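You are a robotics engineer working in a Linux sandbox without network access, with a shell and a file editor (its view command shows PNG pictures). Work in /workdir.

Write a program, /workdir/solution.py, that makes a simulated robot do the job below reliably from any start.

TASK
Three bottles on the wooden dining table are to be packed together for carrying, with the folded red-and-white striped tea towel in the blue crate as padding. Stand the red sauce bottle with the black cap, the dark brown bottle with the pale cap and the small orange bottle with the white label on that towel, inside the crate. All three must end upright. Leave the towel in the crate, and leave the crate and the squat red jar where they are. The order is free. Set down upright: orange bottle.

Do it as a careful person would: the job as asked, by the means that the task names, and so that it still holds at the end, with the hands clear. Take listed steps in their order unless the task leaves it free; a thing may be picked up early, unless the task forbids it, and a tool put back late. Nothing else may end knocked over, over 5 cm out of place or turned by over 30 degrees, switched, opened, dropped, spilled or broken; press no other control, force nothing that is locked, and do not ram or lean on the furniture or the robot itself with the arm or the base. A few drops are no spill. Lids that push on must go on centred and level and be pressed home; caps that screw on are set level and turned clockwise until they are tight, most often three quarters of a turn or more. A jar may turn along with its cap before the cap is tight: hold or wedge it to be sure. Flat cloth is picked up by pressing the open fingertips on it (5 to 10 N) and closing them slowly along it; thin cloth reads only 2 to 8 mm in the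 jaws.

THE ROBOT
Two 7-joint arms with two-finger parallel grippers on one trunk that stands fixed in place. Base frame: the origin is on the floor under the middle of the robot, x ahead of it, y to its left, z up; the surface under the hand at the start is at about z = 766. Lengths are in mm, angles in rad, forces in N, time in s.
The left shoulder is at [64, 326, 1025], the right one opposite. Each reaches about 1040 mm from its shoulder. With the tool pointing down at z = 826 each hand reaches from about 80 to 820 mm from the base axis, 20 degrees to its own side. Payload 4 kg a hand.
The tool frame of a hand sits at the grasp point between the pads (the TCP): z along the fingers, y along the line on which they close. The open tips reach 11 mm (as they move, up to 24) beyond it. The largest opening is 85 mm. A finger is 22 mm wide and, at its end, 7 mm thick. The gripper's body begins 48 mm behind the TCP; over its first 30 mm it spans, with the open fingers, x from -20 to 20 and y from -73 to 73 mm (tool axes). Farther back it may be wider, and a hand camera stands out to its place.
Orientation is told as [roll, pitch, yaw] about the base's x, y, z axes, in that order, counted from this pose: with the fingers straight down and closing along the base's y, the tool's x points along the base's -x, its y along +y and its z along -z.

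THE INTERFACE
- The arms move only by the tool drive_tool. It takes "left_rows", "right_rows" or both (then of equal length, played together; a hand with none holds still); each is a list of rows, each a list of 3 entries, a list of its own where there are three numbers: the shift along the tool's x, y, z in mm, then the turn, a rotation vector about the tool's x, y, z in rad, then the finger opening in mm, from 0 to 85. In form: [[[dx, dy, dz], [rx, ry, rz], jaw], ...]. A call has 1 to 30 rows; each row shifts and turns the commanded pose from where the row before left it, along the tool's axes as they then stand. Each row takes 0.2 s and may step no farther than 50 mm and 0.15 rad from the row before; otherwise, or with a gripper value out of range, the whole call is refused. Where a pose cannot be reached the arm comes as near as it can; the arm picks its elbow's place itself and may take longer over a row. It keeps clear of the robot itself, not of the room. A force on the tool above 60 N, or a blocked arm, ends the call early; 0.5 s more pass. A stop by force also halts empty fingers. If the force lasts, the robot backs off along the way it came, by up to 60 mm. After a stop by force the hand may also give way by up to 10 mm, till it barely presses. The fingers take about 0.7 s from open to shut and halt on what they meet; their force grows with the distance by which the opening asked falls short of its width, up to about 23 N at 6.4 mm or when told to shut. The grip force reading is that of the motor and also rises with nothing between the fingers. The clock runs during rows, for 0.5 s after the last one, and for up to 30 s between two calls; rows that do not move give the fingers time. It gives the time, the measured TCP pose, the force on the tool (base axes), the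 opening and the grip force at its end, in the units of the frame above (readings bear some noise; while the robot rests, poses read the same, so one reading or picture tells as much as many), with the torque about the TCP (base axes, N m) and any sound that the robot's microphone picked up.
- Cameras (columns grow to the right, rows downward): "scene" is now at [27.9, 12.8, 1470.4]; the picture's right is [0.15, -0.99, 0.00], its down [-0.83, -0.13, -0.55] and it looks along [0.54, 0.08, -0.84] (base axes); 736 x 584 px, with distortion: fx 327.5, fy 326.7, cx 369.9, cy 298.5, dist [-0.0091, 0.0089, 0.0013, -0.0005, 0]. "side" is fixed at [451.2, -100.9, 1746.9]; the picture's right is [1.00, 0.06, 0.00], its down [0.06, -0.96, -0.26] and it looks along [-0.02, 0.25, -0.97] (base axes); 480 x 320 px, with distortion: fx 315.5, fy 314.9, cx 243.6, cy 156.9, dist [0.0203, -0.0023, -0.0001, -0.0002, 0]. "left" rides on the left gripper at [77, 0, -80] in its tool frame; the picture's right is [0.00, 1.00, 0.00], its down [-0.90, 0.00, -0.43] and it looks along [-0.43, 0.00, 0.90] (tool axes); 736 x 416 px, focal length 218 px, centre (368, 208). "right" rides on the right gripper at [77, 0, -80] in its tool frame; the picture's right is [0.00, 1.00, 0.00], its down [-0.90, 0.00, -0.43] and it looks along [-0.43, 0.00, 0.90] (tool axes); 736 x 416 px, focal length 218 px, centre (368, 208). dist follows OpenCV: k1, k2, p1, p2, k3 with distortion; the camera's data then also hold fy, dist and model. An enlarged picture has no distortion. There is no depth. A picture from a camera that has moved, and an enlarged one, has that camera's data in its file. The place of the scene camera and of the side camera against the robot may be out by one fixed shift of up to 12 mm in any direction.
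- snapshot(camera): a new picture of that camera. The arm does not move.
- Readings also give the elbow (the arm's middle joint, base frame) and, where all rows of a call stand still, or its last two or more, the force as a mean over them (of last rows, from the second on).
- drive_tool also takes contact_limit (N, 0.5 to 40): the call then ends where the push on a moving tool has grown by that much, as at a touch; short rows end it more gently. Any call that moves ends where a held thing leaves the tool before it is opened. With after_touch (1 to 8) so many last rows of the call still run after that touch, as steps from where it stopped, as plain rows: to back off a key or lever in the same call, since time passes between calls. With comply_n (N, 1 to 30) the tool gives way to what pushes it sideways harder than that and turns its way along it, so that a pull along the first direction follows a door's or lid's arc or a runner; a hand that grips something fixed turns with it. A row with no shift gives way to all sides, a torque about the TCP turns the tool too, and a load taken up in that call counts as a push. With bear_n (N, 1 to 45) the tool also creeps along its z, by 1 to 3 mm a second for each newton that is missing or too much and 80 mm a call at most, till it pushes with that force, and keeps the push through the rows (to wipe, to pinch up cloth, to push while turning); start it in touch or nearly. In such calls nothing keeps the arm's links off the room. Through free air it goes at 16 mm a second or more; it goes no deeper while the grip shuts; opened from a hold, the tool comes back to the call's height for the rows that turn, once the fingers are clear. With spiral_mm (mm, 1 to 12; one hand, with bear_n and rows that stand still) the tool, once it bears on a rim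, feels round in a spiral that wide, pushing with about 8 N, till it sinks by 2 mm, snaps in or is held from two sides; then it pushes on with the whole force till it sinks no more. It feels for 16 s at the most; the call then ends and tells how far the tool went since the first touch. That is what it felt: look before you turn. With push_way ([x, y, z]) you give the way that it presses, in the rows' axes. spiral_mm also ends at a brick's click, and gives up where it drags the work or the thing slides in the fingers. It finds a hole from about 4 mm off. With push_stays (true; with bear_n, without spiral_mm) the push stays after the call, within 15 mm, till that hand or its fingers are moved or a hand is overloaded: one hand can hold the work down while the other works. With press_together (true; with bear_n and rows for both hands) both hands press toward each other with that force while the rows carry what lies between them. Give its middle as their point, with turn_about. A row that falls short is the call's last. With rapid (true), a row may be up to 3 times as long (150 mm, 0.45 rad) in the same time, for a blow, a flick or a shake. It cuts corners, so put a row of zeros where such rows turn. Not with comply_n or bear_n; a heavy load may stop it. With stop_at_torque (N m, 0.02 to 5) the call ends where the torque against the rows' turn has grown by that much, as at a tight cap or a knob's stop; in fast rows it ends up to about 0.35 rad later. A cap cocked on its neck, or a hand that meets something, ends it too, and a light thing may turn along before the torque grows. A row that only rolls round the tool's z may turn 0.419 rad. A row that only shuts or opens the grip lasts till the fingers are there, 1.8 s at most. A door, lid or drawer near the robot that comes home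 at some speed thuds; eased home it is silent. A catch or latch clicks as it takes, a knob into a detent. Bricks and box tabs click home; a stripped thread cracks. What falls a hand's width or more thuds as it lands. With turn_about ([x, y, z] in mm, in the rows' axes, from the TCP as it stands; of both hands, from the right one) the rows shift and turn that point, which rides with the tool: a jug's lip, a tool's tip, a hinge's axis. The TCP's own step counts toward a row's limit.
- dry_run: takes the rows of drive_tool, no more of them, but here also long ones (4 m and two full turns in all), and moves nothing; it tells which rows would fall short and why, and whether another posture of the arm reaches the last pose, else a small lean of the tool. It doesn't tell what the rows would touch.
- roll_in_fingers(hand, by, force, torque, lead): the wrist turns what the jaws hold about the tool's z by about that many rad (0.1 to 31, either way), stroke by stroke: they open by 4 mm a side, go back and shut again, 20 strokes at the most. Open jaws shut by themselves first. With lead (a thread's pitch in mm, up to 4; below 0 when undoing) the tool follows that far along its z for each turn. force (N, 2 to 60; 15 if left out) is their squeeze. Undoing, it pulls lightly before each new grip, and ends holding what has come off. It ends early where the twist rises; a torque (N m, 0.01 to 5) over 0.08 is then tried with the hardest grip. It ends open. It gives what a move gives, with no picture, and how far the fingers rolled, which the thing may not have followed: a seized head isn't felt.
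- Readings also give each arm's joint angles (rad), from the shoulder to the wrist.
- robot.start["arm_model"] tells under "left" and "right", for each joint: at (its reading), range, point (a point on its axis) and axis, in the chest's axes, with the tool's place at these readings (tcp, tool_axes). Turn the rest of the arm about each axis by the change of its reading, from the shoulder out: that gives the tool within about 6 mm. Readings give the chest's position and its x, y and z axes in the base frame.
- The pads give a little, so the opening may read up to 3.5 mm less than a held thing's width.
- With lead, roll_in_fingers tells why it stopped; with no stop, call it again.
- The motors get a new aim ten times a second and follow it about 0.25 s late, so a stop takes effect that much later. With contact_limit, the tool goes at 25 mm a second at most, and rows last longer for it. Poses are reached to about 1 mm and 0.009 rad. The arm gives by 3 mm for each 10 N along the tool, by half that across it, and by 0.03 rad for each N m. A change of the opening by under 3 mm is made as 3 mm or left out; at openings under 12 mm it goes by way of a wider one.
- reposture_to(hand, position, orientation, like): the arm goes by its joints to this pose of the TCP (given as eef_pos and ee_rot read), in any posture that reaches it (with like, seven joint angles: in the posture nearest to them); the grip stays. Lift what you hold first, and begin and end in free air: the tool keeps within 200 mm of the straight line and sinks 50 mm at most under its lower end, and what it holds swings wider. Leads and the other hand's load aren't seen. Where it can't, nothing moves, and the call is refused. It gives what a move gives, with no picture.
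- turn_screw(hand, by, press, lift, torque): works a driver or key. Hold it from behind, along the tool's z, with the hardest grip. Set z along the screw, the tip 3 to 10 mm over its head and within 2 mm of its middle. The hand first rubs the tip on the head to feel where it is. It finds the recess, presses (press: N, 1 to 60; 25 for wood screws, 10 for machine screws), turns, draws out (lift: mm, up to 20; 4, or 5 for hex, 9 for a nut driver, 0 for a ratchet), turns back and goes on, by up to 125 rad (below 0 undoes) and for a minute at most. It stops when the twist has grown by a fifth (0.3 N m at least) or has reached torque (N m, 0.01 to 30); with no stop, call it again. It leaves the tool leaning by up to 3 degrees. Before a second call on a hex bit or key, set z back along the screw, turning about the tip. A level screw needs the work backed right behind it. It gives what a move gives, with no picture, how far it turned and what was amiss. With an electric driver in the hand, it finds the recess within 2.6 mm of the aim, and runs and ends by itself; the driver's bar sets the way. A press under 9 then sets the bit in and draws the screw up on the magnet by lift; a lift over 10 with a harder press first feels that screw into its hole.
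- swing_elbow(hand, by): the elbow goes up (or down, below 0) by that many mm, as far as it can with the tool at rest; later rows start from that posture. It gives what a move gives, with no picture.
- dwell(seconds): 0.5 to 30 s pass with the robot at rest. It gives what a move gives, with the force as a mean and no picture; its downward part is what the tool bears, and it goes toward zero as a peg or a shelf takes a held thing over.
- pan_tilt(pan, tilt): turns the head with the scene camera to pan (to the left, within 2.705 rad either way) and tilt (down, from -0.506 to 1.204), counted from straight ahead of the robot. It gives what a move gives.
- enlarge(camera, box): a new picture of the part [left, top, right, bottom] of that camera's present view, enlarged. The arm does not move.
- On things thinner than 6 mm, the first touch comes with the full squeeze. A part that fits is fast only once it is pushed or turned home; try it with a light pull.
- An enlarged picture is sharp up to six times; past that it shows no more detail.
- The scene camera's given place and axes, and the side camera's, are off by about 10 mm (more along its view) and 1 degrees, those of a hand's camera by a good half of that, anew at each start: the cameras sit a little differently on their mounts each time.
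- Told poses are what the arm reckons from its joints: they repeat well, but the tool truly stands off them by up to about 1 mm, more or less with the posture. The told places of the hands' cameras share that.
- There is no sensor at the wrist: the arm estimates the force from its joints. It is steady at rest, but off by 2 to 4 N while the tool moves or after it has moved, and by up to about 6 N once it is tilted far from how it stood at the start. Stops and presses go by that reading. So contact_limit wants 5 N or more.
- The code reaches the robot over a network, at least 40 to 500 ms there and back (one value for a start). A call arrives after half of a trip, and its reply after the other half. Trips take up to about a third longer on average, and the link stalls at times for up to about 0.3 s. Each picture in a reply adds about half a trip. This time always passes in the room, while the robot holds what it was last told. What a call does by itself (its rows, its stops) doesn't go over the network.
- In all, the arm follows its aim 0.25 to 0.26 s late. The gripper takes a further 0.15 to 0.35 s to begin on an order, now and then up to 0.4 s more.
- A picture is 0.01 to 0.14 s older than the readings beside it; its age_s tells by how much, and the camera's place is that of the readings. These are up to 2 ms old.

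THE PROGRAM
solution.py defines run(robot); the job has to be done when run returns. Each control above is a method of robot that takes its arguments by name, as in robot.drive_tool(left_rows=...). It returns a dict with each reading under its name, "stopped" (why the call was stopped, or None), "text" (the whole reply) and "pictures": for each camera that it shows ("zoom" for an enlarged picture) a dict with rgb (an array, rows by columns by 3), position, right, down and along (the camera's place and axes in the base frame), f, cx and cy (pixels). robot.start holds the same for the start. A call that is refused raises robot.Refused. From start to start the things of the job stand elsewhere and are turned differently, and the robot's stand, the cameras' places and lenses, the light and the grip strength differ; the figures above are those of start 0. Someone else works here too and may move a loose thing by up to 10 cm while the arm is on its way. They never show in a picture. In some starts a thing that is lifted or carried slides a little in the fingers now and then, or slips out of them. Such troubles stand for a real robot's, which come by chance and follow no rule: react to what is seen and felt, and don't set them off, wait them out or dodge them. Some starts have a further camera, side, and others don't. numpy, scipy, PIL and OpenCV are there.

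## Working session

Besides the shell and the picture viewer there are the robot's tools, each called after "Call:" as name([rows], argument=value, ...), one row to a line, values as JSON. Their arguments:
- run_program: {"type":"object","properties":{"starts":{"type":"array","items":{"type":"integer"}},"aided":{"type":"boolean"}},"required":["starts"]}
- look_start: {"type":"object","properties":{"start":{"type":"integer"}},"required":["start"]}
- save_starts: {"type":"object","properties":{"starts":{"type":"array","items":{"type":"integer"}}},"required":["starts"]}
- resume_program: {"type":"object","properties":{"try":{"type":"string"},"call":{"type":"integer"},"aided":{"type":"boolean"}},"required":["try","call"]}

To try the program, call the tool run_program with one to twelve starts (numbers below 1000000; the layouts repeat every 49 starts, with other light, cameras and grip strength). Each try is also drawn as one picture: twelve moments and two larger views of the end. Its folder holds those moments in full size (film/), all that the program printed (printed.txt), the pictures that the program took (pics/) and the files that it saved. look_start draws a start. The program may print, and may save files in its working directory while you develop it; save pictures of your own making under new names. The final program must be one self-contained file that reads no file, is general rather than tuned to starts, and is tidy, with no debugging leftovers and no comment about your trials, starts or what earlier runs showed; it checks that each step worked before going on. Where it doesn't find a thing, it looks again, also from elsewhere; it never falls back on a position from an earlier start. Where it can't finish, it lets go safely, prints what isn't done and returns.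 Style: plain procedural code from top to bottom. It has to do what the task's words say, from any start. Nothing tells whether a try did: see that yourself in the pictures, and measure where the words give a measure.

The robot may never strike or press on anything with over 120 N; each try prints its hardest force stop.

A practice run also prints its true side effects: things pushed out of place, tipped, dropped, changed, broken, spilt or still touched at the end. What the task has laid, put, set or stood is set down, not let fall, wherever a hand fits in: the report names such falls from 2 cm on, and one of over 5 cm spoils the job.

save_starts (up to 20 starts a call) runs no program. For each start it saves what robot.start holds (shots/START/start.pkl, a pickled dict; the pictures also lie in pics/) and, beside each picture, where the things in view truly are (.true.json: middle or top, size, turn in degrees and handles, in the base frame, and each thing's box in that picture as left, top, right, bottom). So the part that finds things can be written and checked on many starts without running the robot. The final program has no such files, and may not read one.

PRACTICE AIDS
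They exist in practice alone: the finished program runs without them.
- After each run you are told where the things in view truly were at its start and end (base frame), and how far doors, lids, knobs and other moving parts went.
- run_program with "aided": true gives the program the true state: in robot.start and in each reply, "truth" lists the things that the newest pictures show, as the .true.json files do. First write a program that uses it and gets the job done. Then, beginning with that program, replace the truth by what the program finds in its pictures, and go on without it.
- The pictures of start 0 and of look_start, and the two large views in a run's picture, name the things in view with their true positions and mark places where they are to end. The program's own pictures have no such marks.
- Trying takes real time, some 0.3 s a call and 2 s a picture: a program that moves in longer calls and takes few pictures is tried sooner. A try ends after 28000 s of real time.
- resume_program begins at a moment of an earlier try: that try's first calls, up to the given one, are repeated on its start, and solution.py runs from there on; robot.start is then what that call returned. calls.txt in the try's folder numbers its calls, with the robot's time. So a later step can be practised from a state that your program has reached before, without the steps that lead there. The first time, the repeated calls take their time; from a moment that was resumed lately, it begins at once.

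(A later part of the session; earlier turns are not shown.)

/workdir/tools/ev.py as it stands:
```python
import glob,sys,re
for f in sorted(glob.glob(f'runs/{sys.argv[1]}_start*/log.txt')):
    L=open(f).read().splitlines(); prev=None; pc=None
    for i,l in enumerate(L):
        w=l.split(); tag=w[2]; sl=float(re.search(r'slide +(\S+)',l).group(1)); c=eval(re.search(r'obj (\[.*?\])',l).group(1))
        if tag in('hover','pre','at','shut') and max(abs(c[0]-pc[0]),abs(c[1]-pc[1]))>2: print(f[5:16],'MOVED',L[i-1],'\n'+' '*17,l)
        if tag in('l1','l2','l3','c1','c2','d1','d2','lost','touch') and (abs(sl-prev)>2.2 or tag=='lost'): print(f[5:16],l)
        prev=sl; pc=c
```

View /workdir/runs/006_start16/film.png

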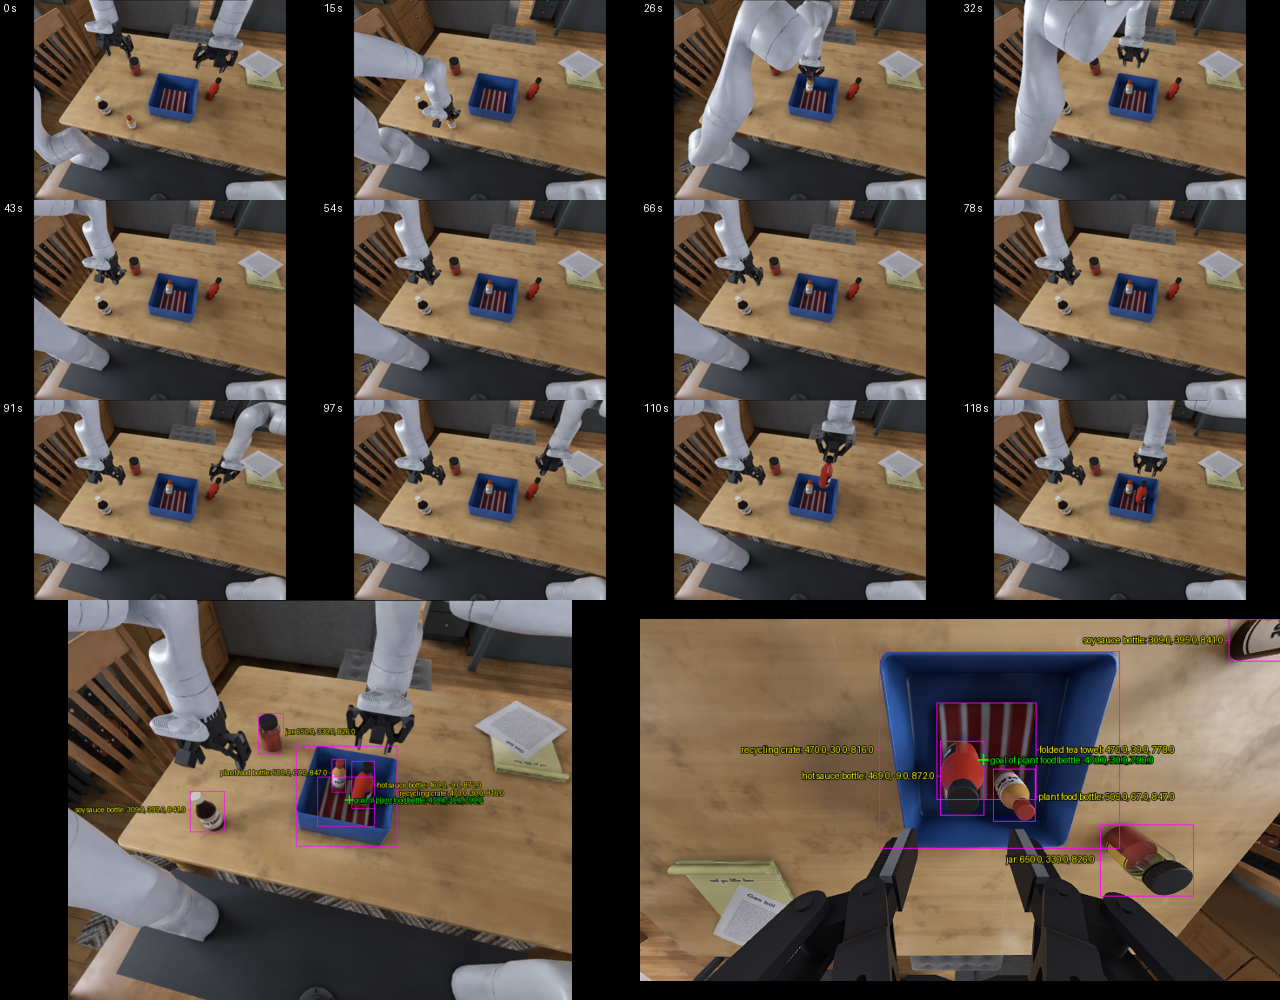

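```bash
cd /workdir; python3 - <<'E'
import pickle,cv2,numpy as np
P=pickle.load(open('runs/004_start2/pics.pkl','rb'))
ims=[p['rgb'][:,120:616,::-1] for p in P if p['cam']!='scene' and p['tag'] in('hover','pre','shut','over')]
cv2.imwrite('view/z.png',np.vstack([np.hstack(ims[i:i+4]) for i in range(0,12,4)]))
E
```

```text
(no output)
```

View /workdir/view/z.png

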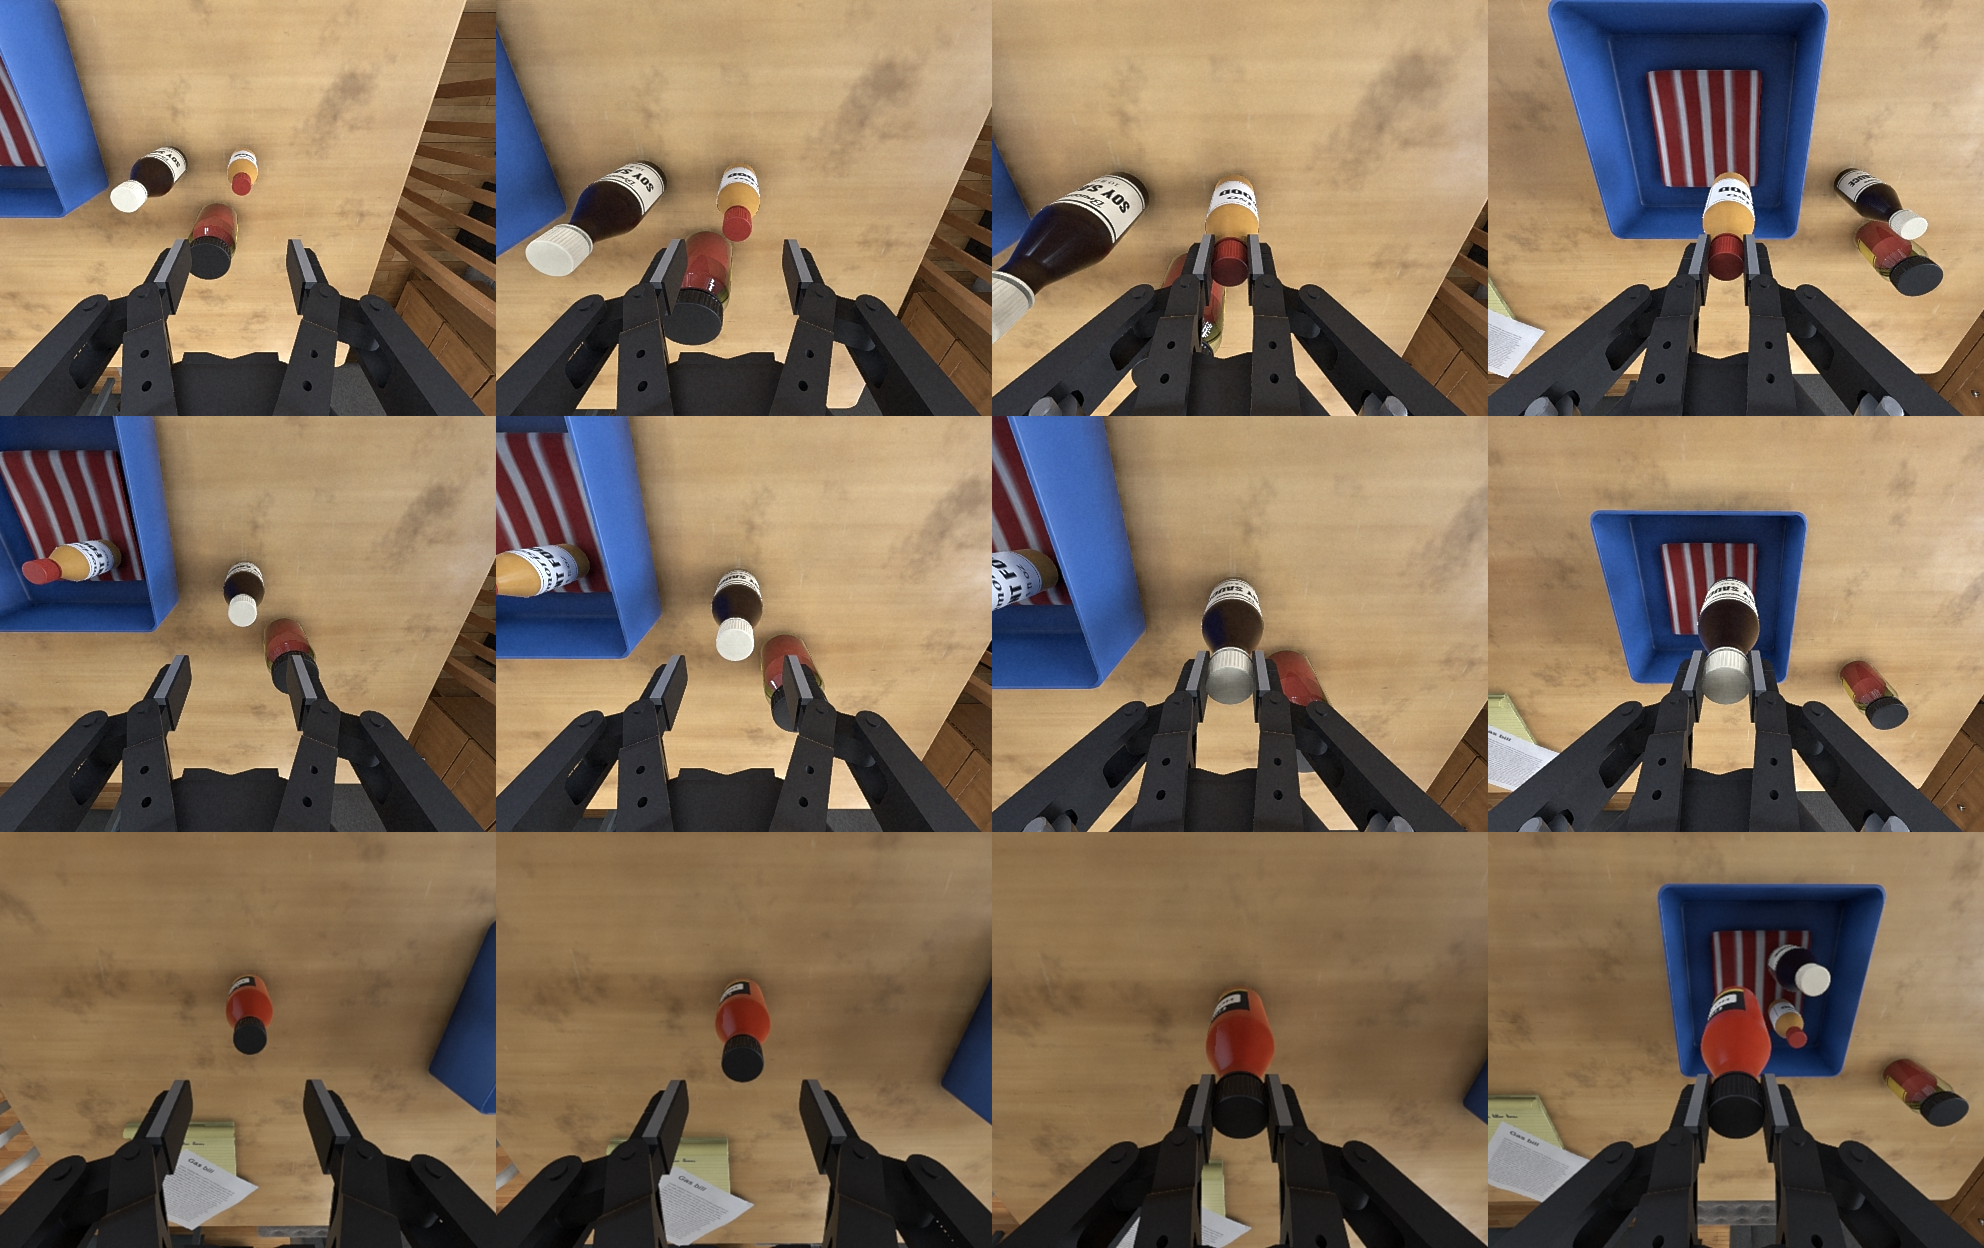

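```bash
cd /workdir; cat > tools/base_aided.py <<'E'
import numpy as np, pickle, time
from scipy.spatial.transform import Rotation as Rot
R0=np.diag([-1.,1,-1])
S={}
def pose(h):
    r=S['r']; return np.array(r[h+'_eef_pos'],float), Rot.from_euler('xyz',r[h+'_ee_rot']).as_matrix()@R0
def down(yaw,lean=0): return Rot.from_euler('xyz',[0,lean,yaw]).as_matrix()@R0
def rows_to(p,R,p1,R1,jaw,step=45,turn=0.14):
    rv=Rot.from_matrix(R.T@R1).as_rotvec()
    n=int(max(1,np.ceil(np.linalg.norm(p1-p)/step),np.ceil(np.linalg.norm(rv)/turn)))
    out=[]
    for i in range(n):
        Ri=R@Rot.from_rotvec(rv*i/n).as_matrix()
        out.append([(Ri.T@(p1-p)/n).tolist(),(rv/n).tolist(),jaw])
    return out
def T(name):
    for t in S['r']['truth']:
        if t['name']==name: return t
def log(tag,h,name='jar'):
    r=S['r']; t=T(name)
    z=r[h+'_eef_pos'][2]
    S['log'].append(f"{r['time']:6.1f} {name[:3]} {tag:6s} z {z:7.1f} Fz {r[h+'_ft_force'][2]:5.1f} gap {r[h+'_finger_gap']:5.1f} gf {r[h+'_grip_force']:5.1f} obj {t['centre']} tilt {t['tilt']} slide {z-t['foot_top_z'][1]:5.1f} "+(r['stopped'] or '')[:70]+' '+str(r.get('heard',''))+f" p {r[h+'_eef_pos']} q {np.round(r[h+'_joint angles'],2).tolist()}")
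def move(robot,h,p1,R1,jaw,step=45,**kw):
    p,R=pose(h); rows=rows_to(p,R,np.array(p1,float),R1,jaw,step)
    while rows:
        S['r']=robot.drive_tool(**{h+'_rows':rows[:30]},**kw); rows=rows[30:]
        if S['r']['stopped']: break
def jaws(robot,h,j,n=1):
    S['r']=robot.drive_tool(**{h+'_rows':[[[0,0,0],[0,0,0],j]]*n})
def snap(robot,cam,tag,box=None,name=None):
    r=robot.snapshot(camera=cam) if box is None else robot.enlarge(camera=cam,box=box)
    p=dict(r['pictures'][cam if box is None else 'zoom']); p['truth']=r['truth']; p['tag']=tag; p['cam']=cam; p['name']=name
    p['state']={k:v for k,v in S['r'].items() if k not in('pictures','truth','text','arm_model')}
    S['pics'].append(p)
E
cp tools/base_aided.py solution.py; cat >> solution.py <<'E'
def run(robot):
    S['r']=robot.start; S['log']=[]; S['pics']=[]
    for h,sg in (('left',1),('right',-1)):
        p,R=pose(h); move(robot,h,[p[0],p[1],1130],R,85); log('up',h)
        try:
            S['r']=robot.reposture_to(hand=h,position=[480,sg*450,1130],orientation=[0,0,np.pi],like=[-0.28,0.3,0,1.2,0,1.6,0]); print(S['r']['text'][:200])
        except robot.Refused as e: print('REF',e)
        log('park',h)
        snap(robot,h,'cal'); snap(robot,h,'calz',[218,190,518,360])
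    S['r']=robot.pan_tilt(pan=0,tilt=1.0)
    snap(robot,'scene','survey')
    for name,H,slot in (('plant food bottle',120,(40,36)),('soy sauce bottle',150,(-36,36)),('hot sauce bottle',170,(0,-40))):
      h='right' if name[0]=='h' else 'left'; sg=1 if h=='left' else -1
      for attempt in range(4):
        c=T(name)['centre']; log('begin',h,name)
        if T(name)['tilt']>10: break
        az=np.arctan2(c[1]-sg*330,c[0]-60); lean=0.4 if np.hypot(c[1]-sg*330,c[0]-60)>560 else 0
        R=down(np.pi+(az if lean else np.random.uniform(-1,1)),lean)
        move(robot,h,[c[0],c[1],1030],R,60); log('hover',h,name); snap(robot,h,'hover',name=name)
        for i in range(3):
            c=T(name)['centre']
            move(robot,h,[c[0]+np.random.uniform(-3,3),c[1]+np.random.uniform(-3,3),766+H+45],R,60); log('pre',h,name); snap(robot,h,'pre',[218,120,518,290],name=name)
            if np.hypot(*(np.array(T(name)['centre'])-c)[:2])<2: break
        c=T(name)['centre']
        move(robot,h,[c[0],c[1],766+H-2],R,60,step=25); log('at',h,name); snap(robot,h,'at',[218,140,518,310],name=name)
        jaws(robot,h,0); log('shut',h,name)
        w=T('folded tea towel')['centre']
        x,y=w[0]+slot[0],w[1]+slot[1]
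        lost=False
        for tag,P in (('l1',[c[0],c[1],766+H+55]),('l3',[c[0],c[1],766+H+205]),('c2',[x,y,766+H+205]),('d2',[x,y,766+H+50])):
            move(robot,h,P,R,0,step=30); log(tag,h,name)
            if S['r'][h+'_finger_gap']<10: lost=True; break
            if tag=='l1': snap(robot,h,'held',[218,140,518,310],name=name)
            if tag=='c2': snap(robot,h,'over',name=name)
        if lost:
            S['r']=robot.dwell(seconds=1.5); log('lost',h,name)
            p,_=pose(h); move(robot,h,[p[0],p[1],1060],R,60)
            continue
        move(robot,h,[x,y,766+H+5],R,0,step=5,contact_limit=5); log('touch',h,name)
        jaws(robot,h,55); log('open',h,name)
        move(robot,h,[x,y,1030],R,55); log('up',h,name); snap(robot,h,'up',name=name)
        break
      if name[0]!='p': move(robot,h,[480,sg*450,1130],down(np.pi),85); log('park',h,name)
    snap(robot,'scene','end')
    open('log.txt','w').write('\n'.join(S['log'])+'\n')
    pickle.dump(S['pics'],open('pics.pkl','wb'))
E
```

```text
(no output)
```

Call:
run_program(starts=[16,36,5], aided=true)

```text
start 16: the program ran to its end; ended at 126 s after 84 calls; force stops 0; side effects: none; picture: runs/007_start16/film.png
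truly, at the start (base frame, mm): hot sauce bottle middle [553.0, -189.0, 851.0], turned 32.0 degrees; folded tea towel middle [470.0, 30.0, 778.0], turned 90.0 degrees; soy sauce bottle middle [309.0, 395.0, 841.0], turned -45.0 degrees; plant food bottle middle [256.0, 219.0, 826.0], turned 14.0 degrees; recycling crate middle [470.0, 30.0, 816.0], turned 90.0 degrees; jar middle [650.0, 330.0, 826.0], turned 90.0 degrees
truly, at the end (base frame, mm): hot sauce bottle middle [470.0, -9.0, 872.0], turned 32.0 degrees; folded tea towel middle [470.0, 30.0, 778.0], turned 90.0 degrees; soy sauce bottle middle [434.0, 66.0, 862.0], turned -47.0 degrees; plant food bottle middle [510.0, 67.0, 847.0], turned 20.0 degrees; jar middle [650.0, 330.0, 826.0], turned 90.0 degrees
time: 8.8
left_eef_pos: [480.1, 450.4, 1129.6]
left_ee_rot: [0.002, 0.0, 3.142]
left_ft_force: [-0.1, 0.6, 0.7]
left_moment: [0.07, 0.0, -0.15]
left_finger_gap: 85.2
left_grip_force: 0.0
left_joint an
time: 18.2
left_eef_pos: [480.0, 450.4, 1129.6]
left_ee_rot: [0.002, 0.0, 3.14]
left_ft_force: [0.0, 0.5, 0.6]
left_moment: [0.02, 0.09, 0.04]
left_finger_gap: 85.2
left_grip_force: 0.0
left_joint ang

start 36: the program ran to its end; ended at 103 s after 74 calls; force stops 0; side effects: none; picture: runs/007_start36/film.png
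truly, at the start (base frame, mm): hot sauce bottle middle [397.0, -245.0, 851.0], turned -11.0 degrees; folded tea towel middle [470.0, 30.0, 778.0], turned 90.0 degrees; soy sauce bottle middle [594.0, 224.0, 841.0], turned -173.0 degrees; plant food bottle middle [731.0, 308.0, 826.0], turned -123.0 degrees; recycling crate middle [470.0, 30.0, 816.0], turned 90.0 degrees; jar middle [650.0, 330.0, 826.0], turned 90.0 degrees
truly, at the end (base frame, mm): hot sauce bottle middle [470.0, -9.0, 872.0], turned -13.0 degrees; folded tea towel middle [470.0, 30.0, 778.0], turned 90.0 degrees; soy sauce bottle middle [433.0, 65.0, 862.0], turned -173.0 degrees; plant food bottle middle [511.0, 65.0, 847.0], turned -115.0 degrees; jar middle [650.0, 330.0, 826.0], turned 90.0 degrees
time: 8.4
left_eef_pos: [480.0, 450.4, 1130.0]
left_ee_rot: [0.001, 0.0, -3.138]
left_ft_force: [-0.2, 0.0, 0.4]
left_moment: [0.04, -0.14, 0.27]
left_finger_gap: 85.1
left_grip_force: 0.2
left_joint 
time: 17.6
left_eef_pos: [480.0, 450.1, 1130.1]
left_ee_rot: [0.001, 0.0, -3.14]
left_ft_force: [-1.2, 0.5, 0.5]
left_moment: [-0.02, -0.24, 0.3]
left_finger_gap: 85.1
left_grip_force: 0.0
left_joint

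start 5: the program ran to its end; ended at 81 s after 64 calls; force stops 0; side effects: none; picture: runs/007_start5/film.png
truly, at the start (base frame, mm): hot sauce bottle middle [353.0, -230.0, 851.0], turned 172.0 degrees; folded tea towel middle [470.0, 30.0, 778.0], turned 90.0 degrees; soy sauce bottle middle [355.0, 346.0, 841.0], turned 51.0 degrees; plant food bottle middle [281.0, 129.0, 826.0], turned -64.0 degrees; recycling crate middle [470.0, 30.0, 816.0], turned 90.0 degrees; jar middle [650.0, 330.0, 826.0], turned 90.0 degrees
truly, at the end (base frame, mm): hot sauce bottle middle [470.0, -11.0, 872.0], turned 172.0 degrees; folded tea towel middle [470.0, 30.0, 778.0], turned 90.0 degrees; soy sauce bottle middle [433.0, 67.0, 862.0], turned 51.0 degrees; plant food bottle middle [510.0, 66.0, 847.0], turned -64.0 degrees; jar middle [650.0, 330.0, 826.0], turned 90.0 degrees
time: 8.8
left_eef_pos: [479.7, 450.5, 1130.3]
left_ee_rot: [0.0, 0.003, 3.14]
left_ft_force: [0.5, -0.7, 0.8]
left_moment: [0.06, -0.11, 0.03]
left_finger_gap: 85.1
left_grip_force: 0.0
left_joint an
time: 17.5
left_eef_pos: [479.6, 450.3, 1130.4]
left_ee_rot: [0.0, 0.003, 3.14]
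left_ft_force: [0.0, -0.3, 0.0]
left_moment: [0.04, -0.02, -0.18]
left_finger_gap: 85.1
left_grip_force: 0.1
left_joint
```

```bash
cd /workdir; python3 tools/ev.py 007 | cut -c1-130; for s in 16 36 5; do grep -E ' (park|at|c2) ' runs/007_start$s/log.txt | sed -E 's/Fz.* p / p /' | head -12; echo; done; python3 - <<'E'
import pickle,cv2,numpy as np
ims=[]
for s in (16,5):
    P=pickle.load(open(f'runs/007_start{s}/pics.pkl','rb'))
    ims.append(np.hstack([p['rgb'][:,:,::-1] for p in P if p['tag'] in('cal','calz')][(0 if s==16 else 2):][:2]))
cv2.imwrite('view/z.png',np.vstack(ims))
E
```

```text
007_start16   30.3 pla l1     z   940.6 Fz  -0.5 gap   0.0 gf  33.9 obj [258.0, 218.0, 826.0] tilt 0 slide  54.6 stopped in row 2 
007_start16   32.6 pla lost   z   940.6 Fz  -0.4 gap   0.0 gf  33.6 obj [258.0, 218.0, 826.0] tilt 0 slide  54.6   p [255.7, 218.8
007_start16   68.6 soy l1     z   970.9 Fz   0.0 gap   0.0 gf  33.6 obj [309.0, 397.0, 841.0] tilt 0 slide  54.9 stopped in row 2 
007_start16   70.9 soy lost   z   970.7 Fz   0.1 gap   0.0 gf  33.9 obj [309.0, 397.0, 841.0] tilt 0 slide  54.7   p [309.1, 395.5
007_start36   29.1 pla l1     z   941.2 Fz  -1.2 gap   0.0 gf  22.3 obj [733.0, 309.0, 826.0] tilt 0 slide  55.2 stopped in row 2 
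007_start36   31.4 pla lost   z   941.2 Fz  -1.2 gap   0.0 gf  22.8 obj [732.0, 308.0, 826.0] tilt 0 slide  55.2   p [730.9, 308.5
   8.8 jar park   z  1129.6  p [480.1, 450.4, 1129.6] q [-0.38, 0.3, -0.15, 1.23, 0.04, 1.61, 0.24]
  18.2 jar park   z  1130.0  p [479.9, -449.6, 1130.0] q [-0.34, 0.3, -0.09, 1.24, 0.03, 1.61, 0.25]
  26.8 pla at     z   884.2  p [256.1, 218.8, 884.2] q [-0.01, 0.12, -0.56, 2.4, 0.1, 0.65, -1.41]
  38.2 pla at     z   883.1  p [258.4, 217.3, 883.1] q [-0.01, 0.13, -0.56, 2.39, 0.1, 0.65, -1.44]
  48.3 pla c2     z  1092.3  p [510.2, 66.0, 1092.3] q [0.26, 0.57, -0.55, 1.0, 0.29, 1.64, -1.54]
  64.8 soy at     z   913.6  p [308.3, 394.4, 913.6] q [-0.44, 0.09, -0.2, 2.26, 0.03, 0.8, -0.07]
  76.5 soy at     z   913.8  p [308.7, 396.7, 913.8] q [-0.4, 0.09, -0.14, 2.26, 0.02, 0.79, 0.21]
  86.4 soy c2     z  1119.3  p [434.9, 65.9, 1119.3] q [0.26, 0.41, -0.58, 1.18, 0.22, 1.62, -0.84]
  99.4 soy park   z  1133.3  p [478.2, 448.7, 1133.3] q [-0.54, 0.32, -0.39, 1.22, 0.12, 1.62, 0.16]
 106.3 hot at     z   933.5  p [553.3, -189.5, 933.5] q [0.23, 0.58, -0.08, 1.43, 0.05, 1.14, -0.86]
 114.3 hot c2     z  1142.0  p [470.1, -9.9, 1142.0] q [0.62, 0.52, -0.09, 0.85, 0.05, 1.76, -1.23]
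 125.5 hot park   z  1128.5  p [482.1, -450.4, 1128.5] q [-0.28, 0.3, 0.0, 1.23, -0.0, 1.61, 0.29]

   8.4 jar park   z  1130.0  p [480.0, 450.4, 1130.0] q [-0.35, 0.3, -0.1, 1.23, 0.03, 1.61, 0.25]
  17.6 jar park   z  1129.9  p [479.4, -450.2, 1129.9] q [-0.35, 0.3, -0.1, 1.24, 0.03, 1.61, 0.26]
  25.6 pla at     z   883.5  p [730.8, 307.8, 883.5] q [-0.03, 0.75, -0.11, 1.39, 0.14, 0.61, -0.1]
  37.1 pla at     z   883.9  p [732.5, 307.4, 883.9] q [-0.02, 0.75, -0.1, 1.38, 0.13, 0.62, -0.1]
  45.6 pla c2     z  1091.9  p [509.9, 67.2, 1091.9] q [0.55, 0.27, -0.15, 1.48, 0.32, 1.09, -0.76]
  58.3 soy at     z   914.1  p [593.6, 223.9, 914.1] q [-0.1, 0.73, -0.55, 1.33, 0.39, 1.18, -0.09]
  66.0 soy c2     z  1121.9  p [433.9, 65.9, 1121.9] q [0.23, 0.42, -0.64, 1.17, 0.24, 1.63, -0.42]
  77.3 soy park   z  1129.8  p [480.2, 450.1, 1129.8] q [-0.53, 0.32, -0.38, 1.23, 0.12, 1.61, 0.17]
  82.3 hot at     z   934.4  p [397.0, -244.4, 934.4] q [-0.02, 0.25, -0.32, 1.98, 0.1, 0.92, 0.15]
  90.5 hot c2     z  1139.3  p [470.2, -9.9, 1139.3] q [0.49, 0.56, -0.39, 0.84, 0.21, 1.78, -0.28]
 102.0 hot park   z  1130.4  p [480.4, -448.8, 1130.4] q [-0.35, 0.3, -0.12, 1.23, 0.04, 1.61, 0.25]

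   8.8 jar park   z  1130.3  p [479.7, 450.5, 1130.3] q [-0.36, 0.3, -0.12, 1.24, 0.03, 1.61, 0.26]
  17.5 jar park   z  1130.0  p [480.1, -449.5, 1130.0] q [-0.37, 0.3, -0.13, 1.23, 0.04, 1.61, 0.25]
  23.9 pla at     z   883.5  p [280.6, 129.1, 883.5] q [0.29, 0.28, -0.53, 2.2, 0.21, 0.71, -0.57]
  30.5 pla c2     z  1091.1  p [511.3, 64.3, 1091.1] q [0.28, 0.57, -0.51, 1.0, 0.27, 1.63, -0.3]
  41.8 soy at     z   915.0  p [356.1, 345.6, 915.0] q [-0.22, 0.17, -0.18, 2.16, 0.04, 0.81, -0.57]
  48.9 soy c2     z  1121.5  p [435.2, 66.2, 1121.5] q [0.31, 0.39, -0.49, 1.17, 0.18, 1.62, -1.34]
  58.7 soy park   z  1128.9  p [478.3, 448.5, 1128.9] q [-0.54, 0.31, -0.38, 1.24, 0.11, 1.61, 0.17]
  64.5 hot at     z   933.6  p [352.3, -230.0, 933.6] q [0.2, 0.16, -0.14, 2.09, 0.03, 0.9, -1.22]
  71.4 hot c2     z  1141.6  p [469.6, -9.2, 1141.6] q [0.58, 0.53, -0.18, 0.84, 0.09, 1.77, -1.58]
  81.1 hot park   z  1130.1  p [481.4, -449.9, 1130.1] q [-0.34, 0.3, -0.08, 1.23, 0.02, 1.61, 0.27]
```

View /workdir/view/z.png

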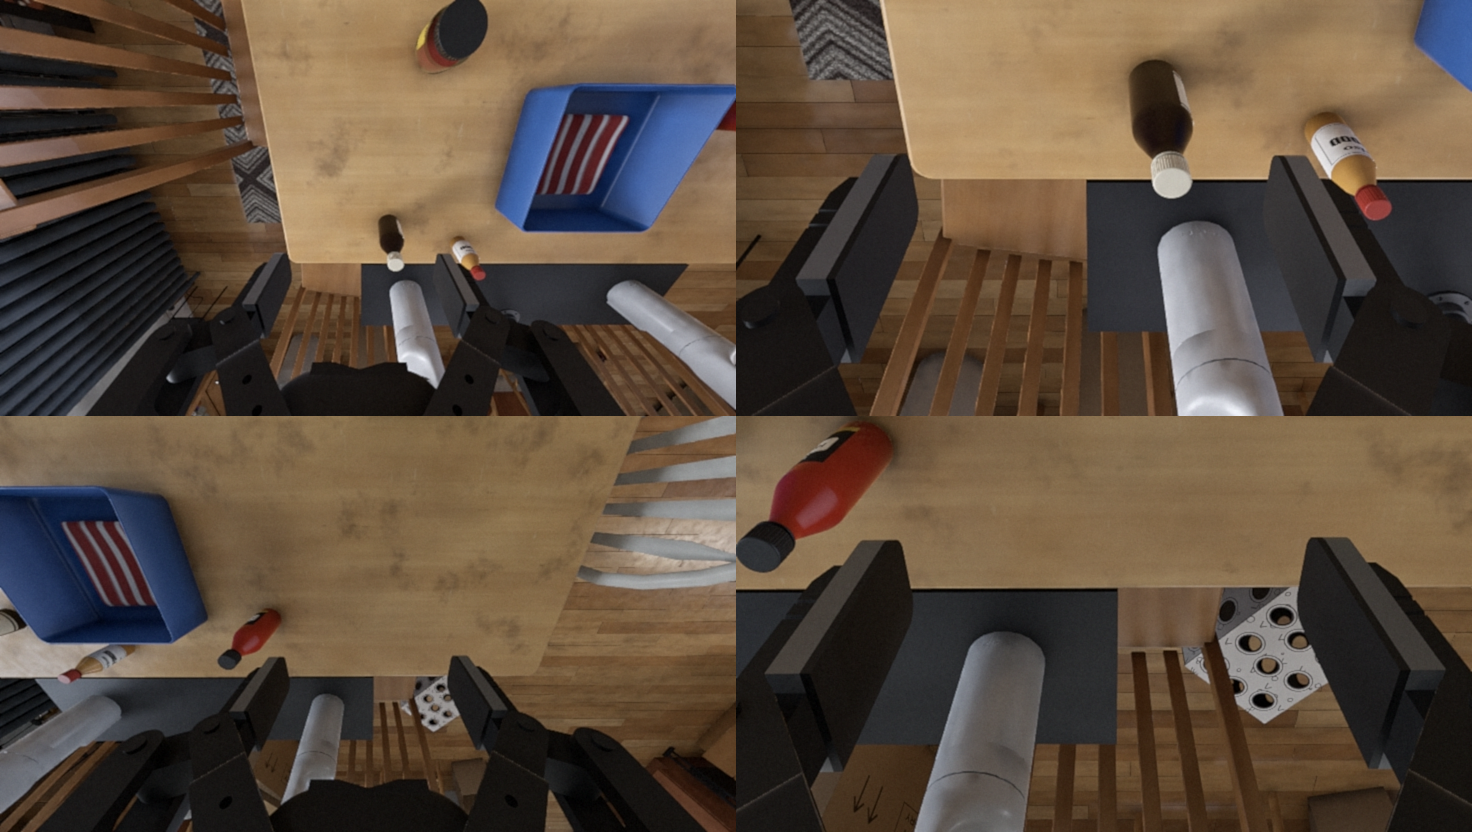

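```bash
cd /workdir; cat > tools/fing.py <<'E'
import pickle,cv2,numpy as np
from scipy.spatial.transform import Rotation as Rot
np.set_printoptions(precision=2,suppress=True,linewidth=200)
R0=np.diag([-1.,1,-1])
def tool(st,h): return np.array(st[h+'_eef_pos']),Rot.from_euler('xyz',st[h+'_ee_rot']).as_matrix()@R0
for s,i,pts in ((5,1,[(866,541),(899,541),(808,677),(768,674),(1308,539),(1343,538),(1444,668),(1404,672)]),(16,0,[(874,155),(906,154),(838,285),(798,283),(1273,156),(1306,156),(1374,278),(1337,281)])):
    p=[p for p in pickle.load(open(f'runs/007_start{s}/pics.pkl','rb')) if p['tag']=='calz'][i]
    t,R=tool(p['state'],p['cam'])
    c=R.T@(p['position']-t); A=R.T@np.stack([p['right'],p['down'],p['along']],1); print(c,A.T,p['f'],p['cx'],p['cy'])
    for u,v in pts:
        d=A@np.array([(u-736-p['cx'])/p['f'],(v-416*i-p['cy'])/p['f'],1]); print(c+d*(11-c[0])/d[0])
# told camera pose in the tool frame over the starts
C=[]
for s in range(39):
    d=pickle.load(open(f'shots/{s}/start.pkl','rb'))
    for h in('left','right'):
        p=d['pictures'][h]; t,R=tool(d,h); C.append([*(R.T@(p['position']-t)),*(R.T@p['along']),p['f'],p['cx'],p['cy'],d[h+'_finger_gap'],'dist' in p])
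C=np.array(C); print(C.mean(0),C.std(0),C.min(0),C.max(0),sep='\n')
E
python3 tools/fing.py
```

```text
[ 77.85   1.11 -78.35] [[-0.    1.   -0.  ]
 [-0.9  -0.   -0.43]
 [-0.43  0.    0.9 ]] 533.5 368.0 44.0
[ 11.   -51.3   20.11]
[ 11.   -44.02  20.09]
[ 11.   -45.35 -17.45]
[ 11.   -51.97 -16.84]
[11.   46.37 20.62]
[11.   54.27 20.99]
[ 11.    55.47 -15.87]
[ 11.    48.67 -16.66]
[ 76.4    0.59 -79.4 ] [[-0.    1.   -0.  ]
 [-0.9  -0.   -0.43]
 [-0.43 -0.    0.9 ]] 533.5 368.0 44.0
[ 11.   -45.11   6.63]
[ 11.   -38.86   6.93]
[ 11.   -38.42 -24.14]
[ 11.   -44.46 -23.77]
[11.   33.88  6.08]
[11.   40.39  6.06]
[ 11.    40.49 -23.06]
[ 11.    34.81 -23.58]
[ 77.2    0.94 -78.73  -0.43   0.     0.9  218.   368.   208.    85.18   0.  ]
[0.69 0.28 0.72 0.   0.   0.   0.   0.   0.   0.09 0.  ]
[ 73.85   0.4  -79.4   -0.43  -0.     0.9  218.   368.   208.    85.     0.  ]
[ 78.86   1.51 -73.55  -0.43   0.     0.9  218.   368.   208.    85.3    0.  ]
```

```bash
cd /workdir; cat > tools/fing2.py <<'E'
import pickle,cv2,numpy as np,itertools,time
from scipy.spatial.transform import Rotation as Rot
from scipy.ndimage import map_coordinates
from scipy.optimize import minimize
np.set_printoptions(precision=2,suppress=True,linewidth=200)
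R0=np.diag([-1.,1,-1])
def tool(st,h): return np.array(st[h+'_eef_pos']),Rot.from_euler('xyz',st[h+'_ee_rot']).as_matrix()@R0
def edges(sh,off):
    y0,t,zb,zt=sh; A=[];B=[]
    for s in(-1,1):
        for z in np.linspace(zb+2,zt-2,10):
            A+= [(11,s*(y0+off),z),(11,s*(y0+t-off),z)]; B+=[(11,s*(y0-off),z),(11,s*(y0+t+off),z)]
        for y in np.linspace(y0+1.5,y0+t-1.5,5):
            A+=[(11,s*y,zb+off),(11,s*y,zt-off)];B+=[(11,s*y,zb-off),(11,s*y,zt+off)]
    return np.array(A),np.array(B)
def uv(p,c,A,P):
    d=(P-c)@A; return p['cx']+p['f']*d[...,0]/d[...,2]-.5,p['cy']+p['f']*d[...,1]/d[...,2]-.5
res=[];ims=[]
for s in range(39):
    d=pickle.load(open(f'shots/{s}/start.pkl','rb'))
    for h in('left','right'):
        p=d['pictures'][h]; t,R=tool(d,h)
        c=R.T@(p['position']-t); A=R.T@np.stack([p['right'],p['down'],p['along']],1)
        g=np.log(cv2.GaussianBlur(p['rgb'].astype(np.float32).mean(2),(0,0),0.8)+10)
        def sc(sh,off,cc,AA):
            a,b=edges(sh,off); u,v=uv(p,cc,AA,a); x=map_coordinates(g,[v,u],order=1); u,v=uv(p,cc,AA,b); y=map_coordinates(g,[v,u],order=1)
            return np.tanh(np.abs(x-y)/0.5).mean(-1)
        sh=(42.6,6.5,-21,12.5)
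        G=np.array(list(itertools.product(np.arange(-18,18.1,1.5),repeat=3)))
        S=sc(sh,1.5,(c+G)[:,None],A); b=G[S.argmax()]
        f=lambda q:-sc((42.6,q[4],q[5],12.5),0.8,c+q[:3],A@Rot.from_rotvec([0,0,q[3]/50]).as_matrix())
        x0=np.r_[b,0,6.5,-21]
        r=minimize(f,x0,method='Nelder-Mead',options=dict(initial_simplex=np.vstack([x0,x0+np.eye(6)*0.8]),xatol=.02,fatol=1e-5))
        res.append([*r.x,-r.fun,S.max()])
        im=np.clip((p['rgb'][:,:,::-1]/255.)**.6*255,0,255).astype(np.uint8); im=cv2.resize(im[215:330,235:500],None,fx=2,fy=2)
        q=r.x; a,_=edges((42.6,q[4],q[5],12.5),0); u,v=uv(p,c+q[:3],A@Rot.from_rotvec([0,0,q[3]/50]).as_matrix(),a)
        for x,y in zip(u,v): cv2.circle(im,(int((x+.5-235)*2),int((y+.5-215)*2)),1,(0,255,0),-1)
        ims.append(im)
res=np.array(res); print(res.mean(0),np.median(res,0),res.std(0),res.min(0),res.max(0),sep='\n')
o=np.argsort(res[:,6])[[0,1,2,3,4,5,20,40,60]]; print(res[o])
cv2.imwrite('view/z.png',np.vstack([np.hstack([ims[j] for j in o[i:i+3]]) for i in(0,3,6)]))
E
time python3 tools/fing2.py
```

```text
[ -1.95  -1.41   5.85  -0.01   5.52 -20.54   0.76   0.76]
[ -2.51  -1.23   6.15  -0.     5.27 -20.53   0.77   0.75]
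[4.34 3.55 5.77 0.36 0.7  0.44 0.05 0.03]
[-11.36  -8.7  -11.12  -0.8    4.89 -21.53   0.57   0.67]
[  6.89   5.39  19.34   0.93   7.9  -19.56   0.87   0.83]
[[  3.44  -8.21   4.39  -0.02   5.6  -20.3    0.57   0.71]
 [  1.56  -1.28  -1.46   0.27   6.6  -20.62   0.64   0.76]
 [ -7.39  -6.34   6.11  -0.4    6.99 -20.14   0.64   0.67]
 [  3.6    1.25  -0.93  -0.01   6.89 -20.49   0.66   0.76]
 [ -2.57  -7.22   2.14   0.01   6.87 -20.68   0.66   0.8 ]
 [ -0.66   4.54   1.54   0.12   6.83 -20.44   0.67   0.72]
 [ -4.1    5.39   9.79   0.05   7.8  -21.11   0.74   0.8 ]
 [ -4.44  -3.86   7.76   0.07   5.14 -20.08   0.77   0.75]
 [ -4.59  -2.51  13.88   0.     5.3  -21.09   0.8    0.78]]
real	0m11.246s
user	0m10.758s
sys	0m0.553s
```

View /workdir/view/z.png

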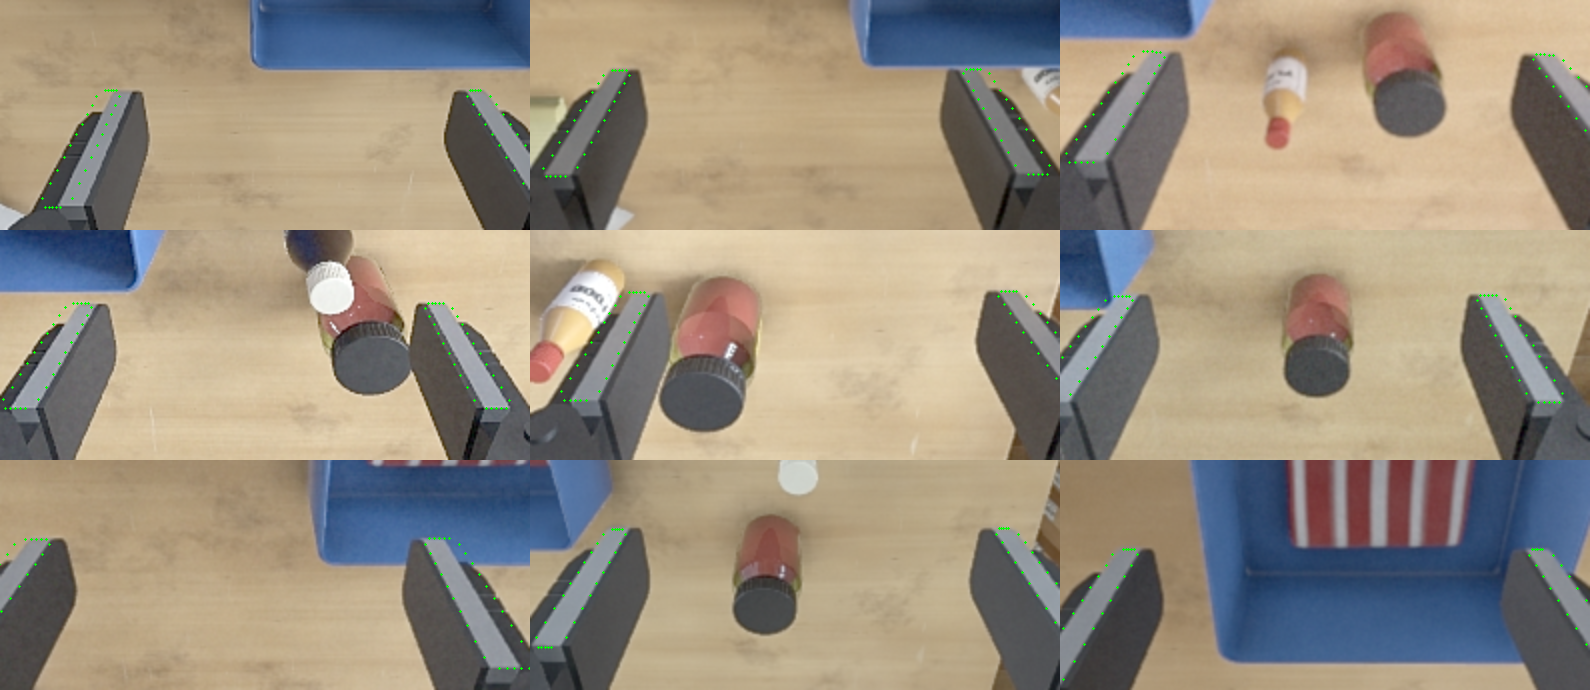

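```bash
cd /workdir; python3 - <<'E'
s=open('tools/fing2.py').read()
a=s.index('def edges'); b=s.index('def uv')
s=s[:a]+'''def edges(sh,off):
    y0,xf,zb,zt=sh; A=[];B=[]
    for s in(-1,1):
        for z in np.linspace(zb+2,zt-4,10):
            A+= [(11,s*(y0+off),z),(xf,s*(y0-off*1.2),z)]; B+=[(11,s*(y0-off),z),(xf,s*(y0+off*1.2),z)]
        for y in np.linspace(y0+1.2,y0+4,6):
            A+=[(11,s*y,zb+off),(11,s*y,zt+off*1.4)];B+=[(11,s*y,zb-off),(11,s*y,zt-off*1.4)]
    return np.array(A),np.array(B)
'''+s[b:]
s=s.replace("np.tanh(np.abs(x-y)/0.5)","np.tanh((x-y)/0.8)").replace("sh=(42.6,6.5,-21,12.5)","sh=(42.6,-11,-22,11)").replace("x0=np.r_[b,0,6.5,-21]","x0=np.r_[b,0,-11,-22]").replace("12.5","11")
open('tools/fing2.py','w').write(s)
E
python3 tools/fing2.py
```

```text
[ -1.87  -1.51   5.15  -0.05 -12.26 -21.17   0.64   0.64]
[ -2.5   -1.33   5.88  -0.04 -12.28 -21.62   0.65   0.64]
[4.4  3.55 6.29 0.34 0.36 1.33 0.05 0.04]
[-11.33 -10.1  -12.98  -0.8  -13.69 -23.14   0.48   0.48]
[  7.06   5.71  19.14   0.75 -11.3  -16.95   0.71   0.72]
[[  0.65  -7.48   7.1   -0.37 -13.69 -20.98   0.48   0.49]
 [  2.4    0.08   9.3   -0.19 -11.3  -20.74   0.49   0.48]
 [ -2.51  -1.97   6.06  -0.45 -12.24 -20.44   0.51   0.5 ]
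 [  2.49  -0.04  -1.84  -0.16 -12.24 -22.03   0.53   0.56]
 [ -3.12  -8.21   7.29  -0.29 -12.35 -22.04   0.55   0.6 ]
 [ -7.5   -2.74   8.4   -0.18 -12.   -21.68   0.55   0.59]
 [ -0.73   3.92   0.35   0.14 -11.96 -21.49   0.63   0.63]
 [  2.22  -5.46   2.95   0.46 -12.42 -20.6    0.65   0.65]
 [ -1.98  -2.21   5.2   -0.17 -12.71 -20.78   0.67   0.67]]
```

View /workdir/view/z.png

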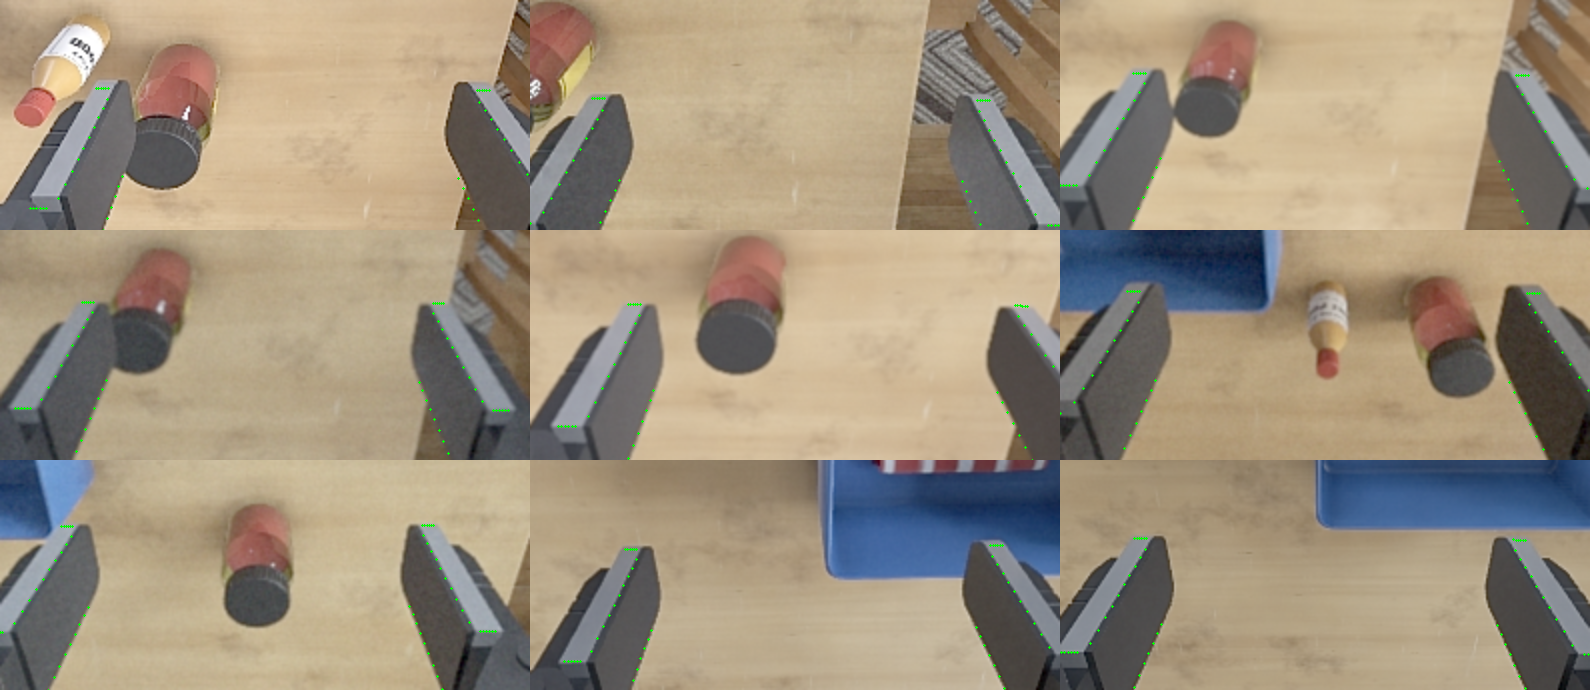

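```bash
cd /workdir; python3 - <<'E'
s=open('solution.py').read()
s=s.replace("""        snap(robot,h,'cal'); snap(robot,h,'calz',[218,190,518,360])
""","")
s=s.replace("""    snap(robot,'scene','survey')
""","""    snap(robot,'scene','survey')
    for h,sg in (('left',1),('right',-1)):
        az=np.arctan2(30-sg*330,410)
        for yaw,lean in ((0.9,0),(-0.9,0),(0,0.45)):
            R=down(np.pi+az+yaw,lean)
            move(robot,h,np.array([470,30,866])-R@np.array([20,0,240]),R,85); log('cal',h); snap(robot,h,'cal')
        move(robot,h,[480,sg*450,1130],down(np.pi),85)
""")
s=s.replace("; print(S['r']['text'][:200])","")
open('solution.py','w').write(s); open('tools/collect.py','w').write(s)
E
```

```text
(no output)
```

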